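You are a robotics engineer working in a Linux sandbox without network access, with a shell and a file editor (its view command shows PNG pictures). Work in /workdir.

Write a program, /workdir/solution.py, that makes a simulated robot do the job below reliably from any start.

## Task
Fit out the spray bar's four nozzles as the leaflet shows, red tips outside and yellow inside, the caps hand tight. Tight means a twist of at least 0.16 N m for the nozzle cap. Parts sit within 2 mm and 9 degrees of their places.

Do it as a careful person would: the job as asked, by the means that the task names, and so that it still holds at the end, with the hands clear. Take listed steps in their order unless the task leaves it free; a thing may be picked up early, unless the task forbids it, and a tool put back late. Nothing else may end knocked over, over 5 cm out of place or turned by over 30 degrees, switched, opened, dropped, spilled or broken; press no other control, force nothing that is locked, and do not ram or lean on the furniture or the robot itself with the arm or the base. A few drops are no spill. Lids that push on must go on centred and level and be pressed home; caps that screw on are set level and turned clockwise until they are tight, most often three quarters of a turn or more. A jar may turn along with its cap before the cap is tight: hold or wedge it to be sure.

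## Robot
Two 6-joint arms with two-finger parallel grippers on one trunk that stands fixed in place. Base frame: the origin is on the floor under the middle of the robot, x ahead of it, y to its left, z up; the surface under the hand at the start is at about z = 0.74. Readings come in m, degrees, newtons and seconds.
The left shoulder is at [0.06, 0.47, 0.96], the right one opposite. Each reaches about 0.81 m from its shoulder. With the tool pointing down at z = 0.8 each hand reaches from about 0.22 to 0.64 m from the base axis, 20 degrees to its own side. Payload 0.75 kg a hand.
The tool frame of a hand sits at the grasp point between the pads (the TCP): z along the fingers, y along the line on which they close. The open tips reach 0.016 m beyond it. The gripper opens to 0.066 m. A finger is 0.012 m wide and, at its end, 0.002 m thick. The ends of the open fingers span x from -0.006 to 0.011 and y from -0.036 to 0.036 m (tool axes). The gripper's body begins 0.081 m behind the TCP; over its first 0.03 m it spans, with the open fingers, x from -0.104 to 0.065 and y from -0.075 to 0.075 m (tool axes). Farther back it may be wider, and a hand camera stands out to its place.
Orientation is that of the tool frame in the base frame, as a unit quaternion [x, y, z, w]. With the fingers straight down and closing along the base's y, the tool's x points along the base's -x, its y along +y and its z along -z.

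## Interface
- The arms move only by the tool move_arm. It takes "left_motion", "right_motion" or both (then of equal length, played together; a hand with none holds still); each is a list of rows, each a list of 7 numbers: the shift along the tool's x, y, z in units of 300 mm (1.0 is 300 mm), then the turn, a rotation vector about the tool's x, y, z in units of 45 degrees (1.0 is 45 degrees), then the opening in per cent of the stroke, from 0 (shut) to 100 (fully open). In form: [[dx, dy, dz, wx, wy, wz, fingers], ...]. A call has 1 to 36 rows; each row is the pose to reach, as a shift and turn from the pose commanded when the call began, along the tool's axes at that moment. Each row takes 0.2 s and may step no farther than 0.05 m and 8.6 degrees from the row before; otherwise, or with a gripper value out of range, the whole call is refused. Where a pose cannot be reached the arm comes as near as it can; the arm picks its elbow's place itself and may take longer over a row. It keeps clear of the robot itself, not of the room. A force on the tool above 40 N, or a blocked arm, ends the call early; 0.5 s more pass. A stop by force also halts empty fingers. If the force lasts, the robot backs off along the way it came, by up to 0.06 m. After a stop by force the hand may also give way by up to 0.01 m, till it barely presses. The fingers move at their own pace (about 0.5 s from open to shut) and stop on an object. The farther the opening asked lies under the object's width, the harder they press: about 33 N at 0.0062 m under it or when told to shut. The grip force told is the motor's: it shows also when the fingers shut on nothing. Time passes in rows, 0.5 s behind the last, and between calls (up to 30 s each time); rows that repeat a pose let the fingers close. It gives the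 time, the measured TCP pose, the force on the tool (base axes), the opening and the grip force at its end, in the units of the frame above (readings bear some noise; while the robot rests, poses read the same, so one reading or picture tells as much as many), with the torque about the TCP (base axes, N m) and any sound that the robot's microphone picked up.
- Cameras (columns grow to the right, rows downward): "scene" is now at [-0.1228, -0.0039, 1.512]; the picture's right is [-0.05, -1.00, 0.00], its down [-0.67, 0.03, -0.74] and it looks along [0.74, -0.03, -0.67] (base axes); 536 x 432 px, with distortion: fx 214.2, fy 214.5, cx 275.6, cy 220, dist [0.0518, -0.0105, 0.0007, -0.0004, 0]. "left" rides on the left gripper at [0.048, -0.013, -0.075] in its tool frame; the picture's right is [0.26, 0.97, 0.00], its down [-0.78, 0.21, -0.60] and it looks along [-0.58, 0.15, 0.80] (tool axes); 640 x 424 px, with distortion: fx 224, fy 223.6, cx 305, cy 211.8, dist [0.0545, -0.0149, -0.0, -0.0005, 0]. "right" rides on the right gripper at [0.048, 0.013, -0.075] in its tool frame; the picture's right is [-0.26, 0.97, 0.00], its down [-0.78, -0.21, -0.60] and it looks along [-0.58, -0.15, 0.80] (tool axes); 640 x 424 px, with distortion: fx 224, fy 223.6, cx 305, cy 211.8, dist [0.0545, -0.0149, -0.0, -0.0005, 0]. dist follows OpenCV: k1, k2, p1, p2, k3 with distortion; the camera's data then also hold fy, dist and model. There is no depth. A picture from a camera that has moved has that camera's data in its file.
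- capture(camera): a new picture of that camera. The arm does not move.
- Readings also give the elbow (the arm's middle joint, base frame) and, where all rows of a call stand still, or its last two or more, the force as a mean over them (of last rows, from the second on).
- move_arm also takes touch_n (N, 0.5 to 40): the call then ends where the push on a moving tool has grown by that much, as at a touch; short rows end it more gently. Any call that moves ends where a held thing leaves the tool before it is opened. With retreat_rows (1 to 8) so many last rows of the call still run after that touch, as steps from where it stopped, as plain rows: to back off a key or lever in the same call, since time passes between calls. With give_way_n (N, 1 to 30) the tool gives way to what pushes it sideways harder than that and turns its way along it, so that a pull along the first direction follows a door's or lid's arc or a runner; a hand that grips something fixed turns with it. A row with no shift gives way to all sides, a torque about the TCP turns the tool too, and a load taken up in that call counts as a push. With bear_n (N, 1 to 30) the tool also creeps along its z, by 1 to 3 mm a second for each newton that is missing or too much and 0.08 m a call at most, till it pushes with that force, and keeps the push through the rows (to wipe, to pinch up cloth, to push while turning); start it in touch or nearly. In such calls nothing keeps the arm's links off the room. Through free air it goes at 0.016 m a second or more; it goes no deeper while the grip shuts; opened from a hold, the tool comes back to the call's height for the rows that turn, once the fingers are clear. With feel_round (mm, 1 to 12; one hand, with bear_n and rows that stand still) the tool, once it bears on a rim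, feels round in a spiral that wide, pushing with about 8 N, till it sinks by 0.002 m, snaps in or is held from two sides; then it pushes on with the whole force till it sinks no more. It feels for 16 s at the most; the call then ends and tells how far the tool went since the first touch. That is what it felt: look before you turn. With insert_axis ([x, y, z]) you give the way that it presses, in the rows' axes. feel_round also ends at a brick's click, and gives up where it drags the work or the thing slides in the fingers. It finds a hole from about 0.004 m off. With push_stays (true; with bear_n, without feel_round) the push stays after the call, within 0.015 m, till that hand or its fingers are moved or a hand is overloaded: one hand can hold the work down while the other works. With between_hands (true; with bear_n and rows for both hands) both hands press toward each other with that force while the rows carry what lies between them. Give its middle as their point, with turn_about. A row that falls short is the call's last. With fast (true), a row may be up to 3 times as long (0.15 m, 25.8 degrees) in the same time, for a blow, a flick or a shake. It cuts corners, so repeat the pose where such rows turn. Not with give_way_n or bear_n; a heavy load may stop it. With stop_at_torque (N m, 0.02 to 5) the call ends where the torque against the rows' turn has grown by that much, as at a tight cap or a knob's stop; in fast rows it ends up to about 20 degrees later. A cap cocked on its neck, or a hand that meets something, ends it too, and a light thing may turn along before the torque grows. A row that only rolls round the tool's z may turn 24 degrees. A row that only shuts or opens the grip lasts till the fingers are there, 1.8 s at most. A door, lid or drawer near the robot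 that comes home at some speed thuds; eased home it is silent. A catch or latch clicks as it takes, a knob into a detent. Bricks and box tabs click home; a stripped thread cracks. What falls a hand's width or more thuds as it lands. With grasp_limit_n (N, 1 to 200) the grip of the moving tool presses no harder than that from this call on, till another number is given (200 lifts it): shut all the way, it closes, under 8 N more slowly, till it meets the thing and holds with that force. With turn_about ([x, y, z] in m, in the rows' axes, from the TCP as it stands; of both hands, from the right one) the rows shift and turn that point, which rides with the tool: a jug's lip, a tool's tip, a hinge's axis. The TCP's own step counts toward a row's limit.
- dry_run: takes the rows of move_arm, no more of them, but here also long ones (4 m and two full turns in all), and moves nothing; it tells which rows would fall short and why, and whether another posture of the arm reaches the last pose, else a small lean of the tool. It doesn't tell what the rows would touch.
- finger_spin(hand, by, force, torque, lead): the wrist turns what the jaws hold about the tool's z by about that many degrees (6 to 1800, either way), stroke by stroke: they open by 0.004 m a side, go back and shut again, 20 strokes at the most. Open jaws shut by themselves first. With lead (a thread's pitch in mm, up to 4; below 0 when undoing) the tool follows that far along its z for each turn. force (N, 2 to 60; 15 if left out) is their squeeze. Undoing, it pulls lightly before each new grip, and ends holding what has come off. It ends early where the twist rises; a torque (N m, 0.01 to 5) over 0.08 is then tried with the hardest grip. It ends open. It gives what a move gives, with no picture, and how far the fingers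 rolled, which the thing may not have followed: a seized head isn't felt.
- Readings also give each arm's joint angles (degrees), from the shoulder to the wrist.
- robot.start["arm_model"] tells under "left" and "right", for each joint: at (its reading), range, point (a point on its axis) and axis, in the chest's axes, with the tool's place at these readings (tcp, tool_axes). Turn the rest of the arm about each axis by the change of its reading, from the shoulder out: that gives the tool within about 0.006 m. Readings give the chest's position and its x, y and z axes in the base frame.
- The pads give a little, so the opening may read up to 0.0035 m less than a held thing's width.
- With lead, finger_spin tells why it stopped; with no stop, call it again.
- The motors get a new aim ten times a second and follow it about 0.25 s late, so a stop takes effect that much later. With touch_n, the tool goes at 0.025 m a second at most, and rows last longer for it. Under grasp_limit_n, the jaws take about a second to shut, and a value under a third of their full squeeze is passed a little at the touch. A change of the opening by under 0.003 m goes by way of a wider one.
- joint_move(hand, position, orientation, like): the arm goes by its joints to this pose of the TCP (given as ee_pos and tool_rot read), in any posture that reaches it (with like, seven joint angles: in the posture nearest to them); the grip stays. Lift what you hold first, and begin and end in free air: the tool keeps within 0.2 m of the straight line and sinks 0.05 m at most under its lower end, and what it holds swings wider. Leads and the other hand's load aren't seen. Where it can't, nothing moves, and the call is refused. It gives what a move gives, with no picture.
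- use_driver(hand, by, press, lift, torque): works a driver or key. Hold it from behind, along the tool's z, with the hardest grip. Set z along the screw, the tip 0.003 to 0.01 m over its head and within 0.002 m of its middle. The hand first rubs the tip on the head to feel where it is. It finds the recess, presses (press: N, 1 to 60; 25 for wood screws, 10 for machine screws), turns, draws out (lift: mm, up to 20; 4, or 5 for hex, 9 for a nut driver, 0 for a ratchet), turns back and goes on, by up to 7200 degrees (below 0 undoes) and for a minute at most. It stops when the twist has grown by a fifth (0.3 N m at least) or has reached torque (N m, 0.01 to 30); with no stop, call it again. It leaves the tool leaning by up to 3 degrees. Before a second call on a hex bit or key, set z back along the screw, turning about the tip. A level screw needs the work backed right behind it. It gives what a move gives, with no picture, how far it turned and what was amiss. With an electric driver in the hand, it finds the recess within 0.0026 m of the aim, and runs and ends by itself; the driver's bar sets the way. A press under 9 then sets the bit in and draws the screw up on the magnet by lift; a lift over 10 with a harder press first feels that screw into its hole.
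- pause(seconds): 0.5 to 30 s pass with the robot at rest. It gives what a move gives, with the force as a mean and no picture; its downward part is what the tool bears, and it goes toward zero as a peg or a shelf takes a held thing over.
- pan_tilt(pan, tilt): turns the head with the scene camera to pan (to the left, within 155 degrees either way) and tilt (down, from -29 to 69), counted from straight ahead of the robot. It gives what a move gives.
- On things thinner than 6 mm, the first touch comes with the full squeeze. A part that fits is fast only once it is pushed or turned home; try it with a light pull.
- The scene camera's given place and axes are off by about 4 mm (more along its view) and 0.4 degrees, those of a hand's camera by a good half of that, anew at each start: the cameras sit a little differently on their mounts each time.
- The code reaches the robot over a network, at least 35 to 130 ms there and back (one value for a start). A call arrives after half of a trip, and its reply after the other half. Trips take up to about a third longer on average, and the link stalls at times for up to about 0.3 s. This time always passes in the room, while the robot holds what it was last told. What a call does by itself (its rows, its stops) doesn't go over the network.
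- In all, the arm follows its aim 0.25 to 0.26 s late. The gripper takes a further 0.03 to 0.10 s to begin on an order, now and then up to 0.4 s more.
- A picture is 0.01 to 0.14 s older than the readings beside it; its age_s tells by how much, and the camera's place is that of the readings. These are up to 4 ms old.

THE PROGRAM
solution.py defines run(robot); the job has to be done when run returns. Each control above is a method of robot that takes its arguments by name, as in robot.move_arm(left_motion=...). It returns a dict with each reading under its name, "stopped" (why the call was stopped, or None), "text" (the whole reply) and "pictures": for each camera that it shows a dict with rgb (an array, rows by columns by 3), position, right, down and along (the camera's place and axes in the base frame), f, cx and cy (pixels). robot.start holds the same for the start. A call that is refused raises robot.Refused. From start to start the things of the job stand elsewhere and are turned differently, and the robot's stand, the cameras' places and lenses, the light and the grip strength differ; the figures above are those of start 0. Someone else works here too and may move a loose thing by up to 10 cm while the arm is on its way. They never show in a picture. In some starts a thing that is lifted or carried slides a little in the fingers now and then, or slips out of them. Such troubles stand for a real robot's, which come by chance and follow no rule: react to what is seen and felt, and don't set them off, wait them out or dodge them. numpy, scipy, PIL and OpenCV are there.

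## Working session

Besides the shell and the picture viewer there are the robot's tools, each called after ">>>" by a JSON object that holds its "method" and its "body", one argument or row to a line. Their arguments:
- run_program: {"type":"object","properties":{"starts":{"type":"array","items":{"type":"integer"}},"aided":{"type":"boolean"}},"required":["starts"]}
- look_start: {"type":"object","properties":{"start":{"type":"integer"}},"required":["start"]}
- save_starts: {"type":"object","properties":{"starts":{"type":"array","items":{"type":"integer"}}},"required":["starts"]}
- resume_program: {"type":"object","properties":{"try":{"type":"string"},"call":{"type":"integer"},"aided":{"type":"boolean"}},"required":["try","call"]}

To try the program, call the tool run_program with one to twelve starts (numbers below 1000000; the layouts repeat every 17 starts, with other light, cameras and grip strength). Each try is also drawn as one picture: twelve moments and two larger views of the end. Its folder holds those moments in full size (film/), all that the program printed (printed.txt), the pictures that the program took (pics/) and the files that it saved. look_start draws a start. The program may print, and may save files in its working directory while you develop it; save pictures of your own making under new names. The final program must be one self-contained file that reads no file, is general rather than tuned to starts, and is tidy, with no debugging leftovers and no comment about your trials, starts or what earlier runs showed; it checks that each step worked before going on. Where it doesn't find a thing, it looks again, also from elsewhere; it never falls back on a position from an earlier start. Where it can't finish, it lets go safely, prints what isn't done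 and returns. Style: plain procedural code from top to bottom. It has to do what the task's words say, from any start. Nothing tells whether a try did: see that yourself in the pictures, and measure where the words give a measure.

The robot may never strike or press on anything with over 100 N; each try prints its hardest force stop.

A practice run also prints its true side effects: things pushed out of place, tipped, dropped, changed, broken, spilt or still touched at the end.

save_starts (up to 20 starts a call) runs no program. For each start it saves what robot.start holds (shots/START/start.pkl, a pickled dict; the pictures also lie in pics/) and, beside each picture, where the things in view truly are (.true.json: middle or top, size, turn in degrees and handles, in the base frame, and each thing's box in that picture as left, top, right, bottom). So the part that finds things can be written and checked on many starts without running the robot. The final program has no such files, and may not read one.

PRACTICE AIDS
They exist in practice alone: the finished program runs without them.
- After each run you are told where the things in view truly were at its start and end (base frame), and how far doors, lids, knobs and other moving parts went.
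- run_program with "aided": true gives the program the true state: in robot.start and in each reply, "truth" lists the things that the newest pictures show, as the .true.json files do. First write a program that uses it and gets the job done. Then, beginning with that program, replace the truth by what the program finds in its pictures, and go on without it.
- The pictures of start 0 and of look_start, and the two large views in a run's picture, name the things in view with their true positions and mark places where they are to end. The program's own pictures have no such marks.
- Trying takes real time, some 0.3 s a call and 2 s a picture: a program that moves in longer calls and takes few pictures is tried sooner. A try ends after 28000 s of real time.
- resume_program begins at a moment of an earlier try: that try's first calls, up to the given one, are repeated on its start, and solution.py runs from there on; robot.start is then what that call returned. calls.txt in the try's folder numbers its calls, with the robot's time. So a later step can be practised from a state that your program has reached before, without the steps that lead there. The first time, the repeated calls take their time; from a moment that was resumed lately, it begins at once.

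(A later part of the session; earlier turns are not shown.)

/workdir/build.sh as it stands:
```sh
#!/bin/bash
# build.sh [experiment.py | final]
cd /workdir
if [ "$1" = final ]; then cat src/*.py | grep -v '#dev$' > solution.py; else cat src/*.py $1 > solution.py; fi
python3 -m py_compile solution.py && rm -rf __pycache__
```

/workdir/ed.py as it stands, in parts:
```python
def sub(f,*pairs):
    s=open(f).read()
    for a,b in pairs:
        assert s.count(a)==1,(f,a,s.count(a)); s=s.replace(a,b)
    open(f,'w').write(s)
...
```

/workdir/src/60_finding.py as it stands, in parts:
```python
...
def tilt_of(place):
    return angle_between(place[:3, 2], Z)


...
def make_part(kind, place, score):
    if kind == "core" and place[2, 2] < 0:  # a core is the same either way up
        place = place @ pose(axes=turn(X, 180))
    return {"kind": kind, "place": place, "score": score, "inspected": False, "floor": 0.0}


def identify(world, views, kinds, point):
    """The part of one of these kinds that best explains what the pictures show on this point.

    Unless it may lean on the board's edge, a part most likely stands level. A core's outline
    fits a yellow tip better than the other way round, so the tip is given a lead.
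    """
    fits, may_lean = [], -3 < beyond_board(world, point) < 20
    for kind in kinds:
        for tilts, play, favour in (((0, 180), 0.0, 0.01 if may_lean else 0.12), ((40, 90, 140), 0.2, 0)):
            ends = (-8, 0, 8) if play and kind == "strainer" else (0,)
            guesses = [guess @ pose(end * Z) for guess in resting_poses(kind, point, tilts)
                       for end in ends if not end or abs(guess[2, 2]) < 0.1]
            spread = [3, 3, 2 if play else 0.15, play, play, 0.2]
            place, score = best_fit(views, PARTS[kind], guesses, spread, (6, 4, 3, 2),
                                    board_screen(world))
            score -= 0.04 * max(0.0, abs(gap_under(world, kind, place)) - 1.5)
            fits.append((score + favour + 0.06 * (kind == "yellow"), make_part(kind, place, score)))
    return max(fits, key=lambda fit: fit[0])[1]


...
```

```bash
cd /workdir && cat src/80_handling.py src/85_screwing.py
```

```text
# ---------------------------------------------------------------- handling

SEATS = {"strainer": -25.0, "core": -9.0, "red": 2.5, "yellow": 2.5, "cap": -1.0}  # over the neck's top
SQUEEZE = {"strainer": 10, "core": 20, "red": 15, "yellow": 15, "cap": 20}


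def refit_part(world, view, part):
    """Bring a loose part's pose up to date from a close picture."""
    kind, place = part["kind"], part["place"]
    guesses, spread = [place], [2, 2, 0.3, 0.02, 0.02, 0.05]
    base = place[2, 3] - depth_below(kind, place[:3, :3])
    floor = TABLE_TOP + BOARD_THICK * (base > TABLE_TOP + BOARD_THICK / 2)
    if is_level(part) and abs(base - floor) < 5:
        guesses = resting_poses(kind, np.r_[place[:2, 3], floor], [180 * (tilt_of(place) > 90)])
        spread = [3, 3, 0, 0, 0, 0.2]
    part["place"], score = best_fit([view], PARTS[kind], guesses, spread, (9, 5, 3, 2),
                                    board_screen(world))
    note("  refit", view["n"], score, part["place"][:3, 3] - place[:3, 3])  #dev
    if score < LEAST_SCORE:
        raise RuntimeError(f"a {kind} is not where it was")


def in_hand(arm, view):
    """The pose of the held part in the fingers, from a picture and its last known pose there."""
    kind, held = arm["load"]
    views = [{**view, "camera": arm["camera"]}]
    spread, reaches = [1.5, 0.3, 1.5, 0.03, 0.1, 0.1], (7, 4, 3, 2)
    guesses = [held @ pose(axes=turn(Z, yaw)) for yaw in (0, 20, 40)]
    found, score = best_fit(views, PARTS[kind], guesses, spread, reaches)
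    if score < 0.6:
        guesses = [pose(held[:3, 3] + (x, 0, z), turn(Y, tilt) @ held[:3, :3])
                   for x in (-5, 0, 5) for z in (-4, 4) for tilt in (-50, -25, 0, 25, 50)]
        other = best_fit(views, PARTS[kind], guesses, spread, reaches)
        found, score = other if other[1] > score + 0.12 else (found, score)
    note("  in hand", view["n"], score, (found - held)[:3, 3], "turn", np.degrees(np.cross(held[:3, 2], found[:3, 2]))[1], true((grip_pose(arm) @ held)[:3, 3]))  #dev
    line_of_sight = unit(found[:3, 3] - arm["camera"][:3, 3])
    doubtful = np.clip((found - held)[:3, 3] @ line_of_sight, -1.5, 1.5)
    return shifted(found, -doubtful * line_of_sight)


def come_again(world, arm, grip):
    """Rise, and come down to just over this pose."""
    drive(world, arm, [solve_joints(arm, shifted(grip, height * Z))
                       for height in (3, 9, 15, 18, 18.5, 15, 11, 8, 6)])


def pick(world, arm, part, grasp):
    """Take a part and lift it. A core is so low that the height of the grasp has to be exact."""
    kind, leeway = part["kind"], 1.1 if part["kind"] == "core" else 2.2
    arm["tried"].append(grasp_on(part, grasp))
    make_way(world, arm)
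    travel(world, arm, shifted(grasp_on(part, grasp), 26 * Z), open_width(kind) + 6)
    view = sight(world, arm)
    refit_part(world, view, part)
    glide(world, arm, shifted(view["to_arm"] @ grasp_on(part, grasp), 8 * Z), open_width(kind), 4)
    for _ in range(5):
        view = sight(world, arm)
        refit_part(world, view, part)
        grip = view["to_arm"] @ grasp_on(part, grasp)
        was = true(part["place"][:3, 3])  #dev
        error = settle(world, arm, grip[:3, 3], tolerance=1.3)
        note("  pick", arm["hand"], kind, np.round(grasp), "err", error, world["settles"], was)  #dev
        if length(error[:2]) < leeway + 0.7 and abs(error[2]) < leeway:
            break
        come_again(world, arm, grip)
        leeway += 0.1
    else:
        raise RuntimeError(f"the fingers did not get down to a {kind}")
    set_fingers(world, arm, 0, grasp_limit_n=SQUEEZE[kind] if is_level(part) else 12)
    note("  closed", arm["width"])  #dev
    if not 6 < arm["width"] < 2 * RADII[kind] + 2.5:
        raise RuntimeError(f"the fingers missed a {kind}")
    held = inverse(grip_pose(arm)) @ view["to_arm"] @ part["place"]
    world["parts"] = [other for other in world["parts"] if other is not part]
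    arm["tried"].pop()
    squaring = rotation(np.cross(held[:3, 2], unit(held[:3, 2] * (1, 0, 1))))
    arm["load"] = kind, pose(held[:3, 3] * (1, 0, 1), squaring @ held[:3, :3])
    glide(world, arm, shifted(grip, 26 * Z), pace=7)


def set_down(world, arm, wanted, taker=None, leans=()):
    """Put the held part on a free spot of the board."""
    kind, held = arm["load"]
    grip, part = plan_release(world, arm, kind, held, wanted, taker, leans)
    travel(world, arm, shifted(grip, 12 * Z))
    view = sight(world, arm)
    place = grip @ in_hand(arm, view)
    gap = place[2, 3] - depth_below(kind, place[:3, :3]) - ground(world, place[:3, 3])
    grip = view["to_arm"] @ shifted(grip, np.clip(-gap, 0, 4) * Z)
    error = settle(world, arm, grip[:3, 3], tolerance=3)
    part["place"][:2, 3] = place[:2, 3] - error[:2]
    set_fingers(world, arm, open_width(kind))
    arm["load"] = None
    world["parts"].append(part)
    note("  set down", part["place"][:3, 3], "tilt", tilt_of(place), "gap", gap, error)  #dev
    glide(world, arm, shifted(grip, 26 * Z), pace=5)


def neck_in(world, view, index):
    """The middle of a neck's top, as this picture shows it."""
    world["bar"] = fit_pose([view], BAR, world["bar"], [0.5, 0.5, 0, 0, 0, 0.002], (4, 3, 2))[0]
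    place, match = fit_pose([view], NECK, world["bar"] @ NECKS[index], [0.3, 0.3, 0, 0, 0, 0], (3, 2))
    note("  neck", view["n"], view["fit"][0], "bar", on_board(world, world["bar"][:3, 3])[:2], "local", place[:2, 3] - neck_top(world, index)[:2], share_seen(match), share_seen(match_edges(view, BAR, world["bar"], 2)))  #dev
    if share_seen(match_edges(view, BAR, world["bar"], 2)) < 0.08:
        raise RuntimeError("the bar is not where it was")
    return place[:3, 3]


def hide_load(arm, view, held):
    kind = arm["load"][0]
    pixels = project(view["lens"], apply(inverse(arm["camera"]) @ held, PARTS[kind]["rows"][:, 0]))
    hull = cv2.convexHull(np.rint(pixels).astype(np.int32))
    cv2.fillConvexPoly(view["free"], hull, 0)
    cv2.polylines(view["free"], [hull], True, 0, 7)


def hover(world, arm, index):
    """Hold the part just over a neck; gives the point to aim at and the part's foot in the fingers.

    A cap is held a little short, since the hand yields forward when it is pressed down.
    """
    kind, held = arm["load"]
    lean = np.degrees(np.arctan2(held[0, 2], -held[2, 2])) + SLANT[kind]
    room, heading = neck_heading(world, arm, index, lean)
    if room < 1 or lean < 5:
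        return None, None
    axes, foot = hand_axes(heading, lean), apply(held, -half_height(kind) * Z)
    travel(world, arm, pose(neck_top(world, index) + 20 * Z - axes @ foot, axes))
    for height in (9, 3.5):
        view = sight(world, arm)
        held = in_hand(arm, view)
        if angle_between(held[:3, 2], arm["load"][1][:3, 2]) > 12:
            arm["load"] = kind, held
            return None, None
        hide_load(arm, view, held)
        top = apply(view["to_arm"], neck_in(world, view, index))
        top -= 0.9 * (kind == "cap") * turn(Z, heading) @ X
        foot = apply(held, -half_height(kind) * Z)
        error = settle(world, arm, top + height * Z, foot, height / 3.5)
        note("   top", top, "foot", foot, "err", error, world["settles"])  #dev
    arm["load"] = kind, held
    return top, foot


def lower_in(world, arm, kind, top, foot):
    """Lower the held part, circling lightly if it meets the rim; tells whether it went in.

    A slanted part dips its front edge into the bore first, and then slides ahead till it drops.
    """
    ahead = unit(grip_pose(arm)[:3, 2] * (1, 1, 0))
    axes = np.array([ahead, np.cross(Z, ahead), Z])
    depth = half_height(kind) - SEATS[kind]
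    if kind in ("strainer", "core"):
        depth = lowest_corner(grip_pose(arm)) - apply(grip_pose(arm), foot)[2]
    slide = -0.11 * SLANT[kind]
    for radius, slack in ((0, 1.8), (1.0, 2.3), (1.8, 2.8)):
        if radius:
            way = [(*offset, -depth - 2) for offset in [*circle(radius, 8)] * 2 + [(0, 0)] * 2]
        else:
            way = np.linspace((-slide, 0, 1.5), (slide, 0, -depth - 1), 7 + int(depth / 2))
        nudge(world, arm, foot, top - apply(grip_pose(arm), foot) + way @ axes)
        left = apply(grip_pose(arm), foot)[2] - top[2] + depth
        note("  down", kind, radius, axes @ (apply(grip_pose(arm), foot) - top), "left", left, look(world, arm)["n"], true(top))  #dev
        if left > depth + 3:
            raise RuntimeError("something is in the way on a neck")
        if left < slack + (kind == "strainer"):
            return True
    return False


def insert(world, arm, index):
    """Bring the held part into or onto a neck, and let go of it once it has gone in."""
    kind = arm["load"][0]
    for _ in range(3):
        top, foot = hover(world, arm, index)
        if top is None:
            break
        above = shifted(grip_pose(arm), 8 * Z)
        if lower_in(world, arm, kind, top, foot):
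            set_fingers(world, arm, arm["width"] + 5)
            arm["load"] = None
            note("  open", look(world, arm)["n"], true(top))  #dev
            glide(world, arm, above, 45, pace=5)
            return True
        glide(world, arm, above, pace=4)
    return False


def nearest_arm(world, point):
    return min(world["arms"].values(), key=lambda arm: length(point - arm["points"][1]))


def press_level(world, part, index):
    """Free a core that is wedged in a neck: press its high side down with the shut fingers."""
    arm, corner = nearest_arm(world, neck_top(world, index)), FINGER_END[1]
    lean = next((lean for lean in (28, 32, 36) if neck_heading(world, arm, index, lean)[0] > 4), 40)
    axes = hand_axes(neck_heading(world, arm, index, lean)[1], lean)
    travel(world, arm, pose(neck_top(world, index) + 26 * Z - axes @ corner, axes), 40)
    view = sight(world, arm)
    spot = apply(view["to_arm"], neck_in(world, view, index))
    spot -= 3.5 * unit(part["place"][:3, 2] * (1, 1, 0))
    set_fingers(world, arm, 0, grasp_limit_n=10)
    settle(world, arm, spot + 11 * Z, corner)
    nudge(world, arm, corner, spot - apply(grip_pose(arm), corner) + np.outer(range(9, -6, -1), Z))
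    note("  press", apply(grip_pose(arm), corner) - spot, LOG[-1]["reply"][arm["hand"] + "_wrist_force"], azimuth(part["place"][:3, 2]), look(world, arm)["n"], true(spot))  #dev
    glide(world, arm, shifted(grip_pose(arm), 22 * Z), pace=4)


def shows_brass(view, neck):
    """Whether the inside of a neck has a core's colour, and not a strainer's."""
    points = np.c_[np.vstack([circle(2, 6), circle(4.5, 12)]), np.full(18, -5)]
    colours = np.log(15.0 + sample(view["smooth"], pixels_of(view, apply(neck, points))[None]))
    return np.median(colours @ (0.5, 0.5, -1)) > 0.4


def judge_seat(views, neck, kind):
    """The part of this kind that the pictures show on a neck, seated or not, if there is one."""
    walls = [(NECK_WALL, neck @ pose(axes=turn(Z, side))) for side in range(0, 360, 45)]
    guesses = [neck @ pose((SEATS[kind] - 2.5 * (kind == "cap")) * Z, turn(Z, yaw))
               for yaw in range(0, 60, 10)]
    right = best_fit(views, PARTS[kind], guesses, [0.5, 0.5, 1.5, 0, 0, 0.2], (5, 4, 3, 2), walls)
    if kind == "core":
        guesses = resting_poses(kind, neck[:3, 3] - 4 * Z, (0, 30))
    else:
        guesses = [shifted(guess, slip * guess[:3, 2] * (1, 1, 0)) for slip in (0, 4)
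                   for depth in (0, (half_height(kind) - SEATS[kind]) / 2)
                   for guess in resting_poses(kind, neck[:3, 3] - depth * Z, (0, 30, 70))]
    wrong = best_fit(views, PARTS[kind], guesses, [2, 2, 2, 0.2, 0.2, 0.2], (7, 4, 3, 2), walls)
    note("  on neck", views[0]["n"], kind, right[1], (right[0] - neck)[:3, 3] - SEATS[kind] * Z, "other", wrong[1], (wrong[0] - neck)[:3, 3] - SEATS[kind] * Z, tilt_of(wrong[0]), true(neck[:3, 3]))  #dev
    alike = tilt_of(wrong[0]) < 7 and length((wrong[0] - right[0])[:3, 3]) < 2.5
    seated = alike or wrong[1] < right[1] + (0.12 if right[1] > 0.58 and kind != "cap" else 0.04)
    if kind == "core":
        seated &= (right[0] - neck)[2, 3] < SEATS[kind] + 2.8
        seated &= any(shows_brass(view, neck) for view in views)
    part = make_part(kind, *(right if seated else wrong))
    part.update(seated=seated, floor=neck[2, 3], sunk=neck[2, 3] + SEATS[kind] - part["place"][2, 3])
    least = 0.56 if not seated else 0.35 if kind in ("core", "cap") else 0.5
    return part if part["score"] > least and (seated or part["sunk"] < 0) else None


def part_on_neck(world, kind, index):
    """Look at a neck from above and aslant, and judge what is on it."""
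    arm, views = nearest_arm(world, neck_top(world, index)), []
    heading = neck_heading(world, arm, index, 32)[1]
    make_way(world, arm)
    for back in (0, 70):
        point = neck_top(world, index) - back * turn(Z, heading) @ X
        travel(world, arm, raised(pose(point, hand_axes(heading, 32))), 50)
        views.append({**sight(world, arm), "play": 1.2})
    return judge_seat(views, world["bar"] @ NECKS[index], kind)


# ---------------------------------------------------------------- screwing a cap on

THREAD_DEPTH, THREAD_TURN = 5.0, 1080.0
TIGHT = 0.25  # N m: what the task asks for, with a margin for the joints' friction


def screw_pose(centre, heading, lean):
    return pose(centre + 2.5 * Z, hand_axes(heading, lean)) @ pose(3.5 * Z)


def heading_of(arm):
    return azimuth(np.cross(Z, grip_pose(arm)[:3, 1]))


def plan_strokes(arm, centre):
    """The swing to either side, and the lean, of the longest stroke around a cap."""
    choices, middle = [(0, 0)], bearing(arm, centre) + 180
    for lean in (-25, -32, -38):
        for swing in range(10, 61, 5):
            ends = [screw_pose(centre, middle + side, lean) for side in (-swing, 0, swing + 6)]
            if min(reach_ease(arm, end) for end in ends) > 3:
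                choices.append((swing, lean))
    return max(choices)


def stroke(world, arm, centre, middle, swing, lean, squeeze, **options):
    """Swing back, grip the cap and turn it clockwise; tells whether the twist stopped the hand."""
    centre = centre - THREAD_DEPTH * min(world["turned"] / THREAD_TURN, 1) * Z
    back = [(side, 3) for side in np.arange(wrapped(heading_of(arm) - middle), swing + 6, 6)]
    back += [(swing + side, side / 2) for side in (6, 4, 2, 0)]
    forth = [(side, 0) for side in np.arange(swing - 5, -swing - 1, -5)]
    back, forth = ([solve_joints(arm, screw_pose(centre + lift * Z, middle + side, lean))
                    for side, lift in way] for way in (back, forth))
    drive(world, arm, back)
    set_fingers(world, arm, 0, grasp_limit_n=squeeze)
    if abs(arm["width"] - 2 * RADII["cap"]) > 5:
        world["neck_visited"] = world["turned"] > 0
        raise RuntimeError("the fingers found no cap on a neck")
    first = heading_of(arm)
    e0 = (grip_pose(arm) - screw_pose(centre, first, lean))[:3, 3]  #dev
    stopped = drive(world, arm, forth, **options)
    world["turned"] += wrapped(first - heading_of(arm))
    reply = LOG[-1]["reply"]; note("   stroke", arm["hand"], swing, lean, round(world["turned"]), e0, (grip_pose(arm) - screw_pose(centre, heading_of(arm), lean))[:3, 3], arm["width"], reply[arm["hand"] + "_ft_torque"][2], reply[arm["hand"] + "_wrist_force"], reply[arm["hand"] + "_grasp_force"])  #dev
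    set_fingers(world, arm, 46)
    return stopped


def reach_for_cap(world, index):
    """Bring the open hand that can swing farthest around a cap; gives the arm and its strokes."""
    top = neck_top(world, index)
    arm = max(world["arms"].values(),
              key=lambda arm: (plan_strokes(arm, top), arm is nearest_arm(world, top)))
    (swing, lean), middle = plan_strokes(arm, top), bearing(arm, top) + 180
    make_way(world, arm)
    travel(world, arm, screw_pose(top + 21 * Z, middle + swing + 6, lean), 50)
    view = sight(world, arm)
    centre = apply(view["to_arm"], neck_in(world, view, index)) + SEATS["cap"] * Z
    glide(world, arm, screw_pose(centre + 3 * Z, middle + swing + 6, lean), 46, pace=5)
    return arm, (centre, middle, swing, lean)


def screw_on(world, index):
    """Turn a cap, stroke by stroke, till the twist stops the hand; gives the angle.

    The leaning hand swings around the cap's axis, and follows the cap down its thread.
    """
    arm, strokes = reach_for_cap(world, index)
    before, squeeze = world["turned"], 200 if world["stops"] else 25
    while world["turned"] < before + 1.3 * THREAD_TURN:
        if stroke(world, arm, *strokes, squeeze, stop_at_torque=TIGHT):
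            world["stops"] += 1
            break
    note("   stopped", look(world, arm)["n"], true(strokes[0]))  #dev
    glide(world, arm, shifted(grip_pose(arm), 22 * Z), pace=5)
    return world["turned"] - before


def finish_cap(world, index):
    """Give a tight cap a last, even twist, in which the pads slip: a sudden stop may jolt it back."""
    arm, strokes = reach_for_cap(world, index)
    stroke(world, arm, *strokes, 24)
    note("   finished", look(world, arm)["n"], true(strokes[0]))  #dev
    glide(world, arm, shifted(grip_pose(arm), 22 * Z), pace=5)
```

```bash
cd /workdir && cat src/90_job.py
```

```text
# ---------------------------------------------------------------- the job

STEPS = [(kind, index) for kinds in (["strainer"] * 4, ["core"] * 4, ["red", "yellow", "yellow", "red"],
                                     ["cap"] * 4) for index, kind in enumerate(kinds)]


def likelihood(world, part):
    """A part's score, less if it is far from the board or if the hands have sought it in vain."""
    centre = part["place"][:3, 3]
    tries = sum(length(grip[:3, 3] - centre) < 20
                for arm in world["arms"].values() for grip in arm["tried"])
    return part["score"] - 0.001 * max(beyond_board(world, centre) - 70, 0) - 0.04 * min(tries, 3)


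def choose_part(world, kind, count):
    """The leftmost of the likeliest loose parts of a kind, as the necks are served from the left."""
    parts = [part for part in world["parts"] if part["kind"] == kind and part["score"] > LEAST_SCORE]
    if not parts:
        raise RuntimeError(f"no loose {kind} was found")
    parts.sort(key=lambda part: -likelihood(world, part))
    sure = [part for part in parts[:count] if part["score"] > SURE_SCORE]
    return max(sure or parts[:1], key=lambda part: part["place"][1, 3])


def best_grasp(world, part, leans, shifts=(0,)):
    """The best arm, with the merit of its grasp and the grasp, given the leans for each hand."""
    plans = {hand: plan_grasp(world, arm, part, leans[hand], shifts)
             for hand, arm in world["arms"].items()}
    hand = max(HANDS, key=plans.get)
    return world["arms"][hand], *plans[hand]


def restand(world, part, index):
    """Move a part that can't be fitted as it is: more upright, and nearer to the neck's arm."""
    upright = tilt_of(part["place"]) <= 20
    leans = (-15, 8, 30) if upright else (-45, -38, -28, -15, 8, 22, 33, 40)
    arm, value, grasp = best_grasp(world, part, dict.fromkeys(HANDS, leans), (-3, 0, 3))
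    note("  indirect", value)  #dev
    if value == -np.inf:
        raise RuntimeError(f"a {part['kind']} is out of reach")
    pick(world, arm, part, grasp)
    arm["tried"].append(grasp_on(part, grasp))
    taker = nearest_arm(world, neck_top(world, index))
    wanted = world["board"][:3, 3] * (1, 0, 1) + (-90, 110 * SIDE[arm["hand"]] * (taker is arm), 0)
    set_down(world, arm, wanted, taker, fitting_leans(world, taker, part["kind"], index))


def bring_part(world, kind, index, count):
    """Put a loose part on a neck, or else bring it a step nearer to that."""
    part = choose_part(world, kind, count)
    centre = part["place"][:3, 3]
    at_edge = -3 < beyond_board(world, centre) < 13
    if not part["inspected"] and (tilt_of(part["place"]) > 20 or at_edge or part["score"] < SURE_SCORE):
        return inspect(world, nearest_arm(world, centre), part)
    leans = {hand: fitting_leans(world, arm, kind, index) * (tilt_of(part["place"]) <= 20)
             for hand, arm in world["arms"].items()}
    arm, value, grasp = best_grasp(world, part, leans)
    note("  direct", value)  #dev
    if value < 4:
        return restand(world, part, index)
    pick(world, arm, part, grasp)
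    world["neck_visited"] = True
    if insert(world, arm, index):
        world.update(turned=0.0, stops=0)
    else:
        set_down(world, arm, centre)


def check_neck(world, kind, index):
    """Tell whether a part sits as it should; if not, take it off again or screw it on further."""
    part = part_on_neck(world, kind, index)
    if kind == "core" and part is not None:
        world["doubts"] += 1
        if world["doubts"] % 4 and not part["seated"] or world["doubts"] == 1 and part["score"] < 0.66:
            press_level(world, part, index)
            return False
    if part is None or not part["seated"] or world["stops"] > 2 and part["sunk"] < 1:
        world["neck_visited"] = part is not None
        if part is not None:
            restand(world, part, index)
        return False
    if kind != "cap":
        return True
    progress = (part["sunk"] / THREAD_DEPTH + min(world["turned"] / THREAD_TURN, 1)) / 2
    seems_home = world["stops"] > 0 and progress > 0.85 - 0.1 * world["stops"]
    is_tight = screw_on(world, index) < 130 and seems_home
    if is_tight:
        finish_cap(world, index)
    return is_tight


def clear_hands(world):
    """Put down what is still held, and open the fingers."""
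    for arm in world["arms"].values():
        if arm["load"]:
            set_fingers(world, arm, 0)
        if arm["load"] and arm["width"] > 6:
            set_down(world, arm, grip_pose(arm)[:3, 3])
        elif arm["opening"] == 0:
            set_fingers(world, arm, arm["width"] + 12)
        arm["load"] = None


def do_step(world, kind, index, count):
    """Work on a neck till its next part sits; after a mishap the table is looked over anew."""
    world.update(neck_visited=False, turned=0.0, stops=0, doubts=0)
    for _ in range(16):
        try:
            if not world["surveyed"]:
                clear_hands(world)
                take_stock(world)
                world["surveyed"] = True
                keep(world, "t%d" % world["done"]); note("call", world["calls"])  #dev
            if not world["neck_visited"]:
                bring_part(world, kind, index, count)
            if world["neck_visited"] and check_neck(world, kind, index):
                return True
        except (RuntimeError, world["robot"].Refused) as trouble:
            print(f"Looking again, as {trouble}.")
            note("TROUBLE", trouble); world["troubles"] = world.get("troubles", 0) + 1  #dev
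            if world["troubles"] > world.get("patience", 7): return False  #dev
            world["surveyed"] = False
    return False


def work(world):
    for number, (kind, index) in enumerate(STEPS):
        if number < world["done"] or number >= world.get("until", 99): continue  #dev
        note("STEP", number, kind, index, "call", world["calls"], "time", world.get("time")); keep(world, "s%d" % number)  #dev
        if not do_step(world, kind, index, sum(other == kind for other, _ in STEPS[number:])):
            return
        world["done"] += 1


def withdraw(world):
    """Put down what is held, and take both hands away from the work."""
    for _ in range(3):
        try:
            clear_hands(world)
            return make_way(world, None)
        except (RuntimeError, world["robot"].Refused) as trouble:
            print(f"The hands are not yet clear, as {trouble}.")


def run(robot):
    world = {"robot": robot, "arms": {hand: make_arm(robot.start, hand) for hand in HANDS},
             "board": None, "parts": [], "surveyed": False, "done": 0}
    world["calls"] = 0  #dev
    world.update(globals().get("EXTRA", {}))  #dev
    work(world)
    withdraw(world)
    for kind, index in STEPS[world["done"]:]:
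        print(f"Not done: the {kind} of nozzle {index + 1} from the left.")
    if world["done"] == len(STEPS):
        print("All four nozzles are fitted out, and their caps are tight.")
```

```bash
cd /workdir && cat ed.py && python3 - <<'E'
from ed import *
sub('src/60_finding.py',
("""            fits.append((score + favour + 0.06 * (kind == "yellow"), make_part(kind, place, score)))""",
"""            part = make_part(kind, place, score)
            lead = favour + 0.1 * (kind == "yellow") - 0.04 * (tilt_of(part["place"]) > 160)
            fits.append((score + lead, part))"""))
E
./build.sh && (time python3 t35.py 2>&1 | tail -22)
```

```text
def sub(f,*pairs):
    s=open(f).read()
    for a,b in pairs:
        assert s.count(a)==1,(f,a,s.count(a)); s=s.replace(a,b)
    open(f,'w').write(s)
def redef(f,name,new):
    import re
    s=open(f).read(); a=s.index('def '+name+'('); m=re.search(r'\n\n\n(?=\S|$)',s[a:]); b=a+m.end() if m else len(s)
    open(f,'w').write(s[:a]+(new.strip('\n')+'\n\n\n' if new.strip() else '')+s[b:])
0 n18 yel [ 297. -193.] b8: -inf / 7 r (0, -15, 0)
1 n17 
2 n18 
3 n18 
4 n18 
5 n18 
6 n17 
7 n18 
8 n18 
9 n16 
10 n18 
11 n17 yel [347. 204.] b8: 2 / 4 l (0, 8, -3)
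12 n17 
13 n17 
14 n18 
15 n16 
16 n17 
real	1m6.385s
user	2m3.481s
sys	0m1.315s
```

```bash
cd /workdir && ls runs | tail -12; (time python3 t33.py 034_start70:0 034_start71:0 2>&1 | tail -50)
```

```text
033_start64
033_start67
034_start68
034_start69
034_start70
034_start71
034_start72
034_start73
034_start76
034_start78
034_start83
034_start84
70:0 67s ok 17 min 0.62 | red t180 -> red 0.85 t180 | false 
71:0 74s ok 17 min 0.71 | cap t180 -> cap 0.68 t180 | false cap 0.48 b163
real	1m16.544s
user	2m23.043s
sys	0m0.392s
```

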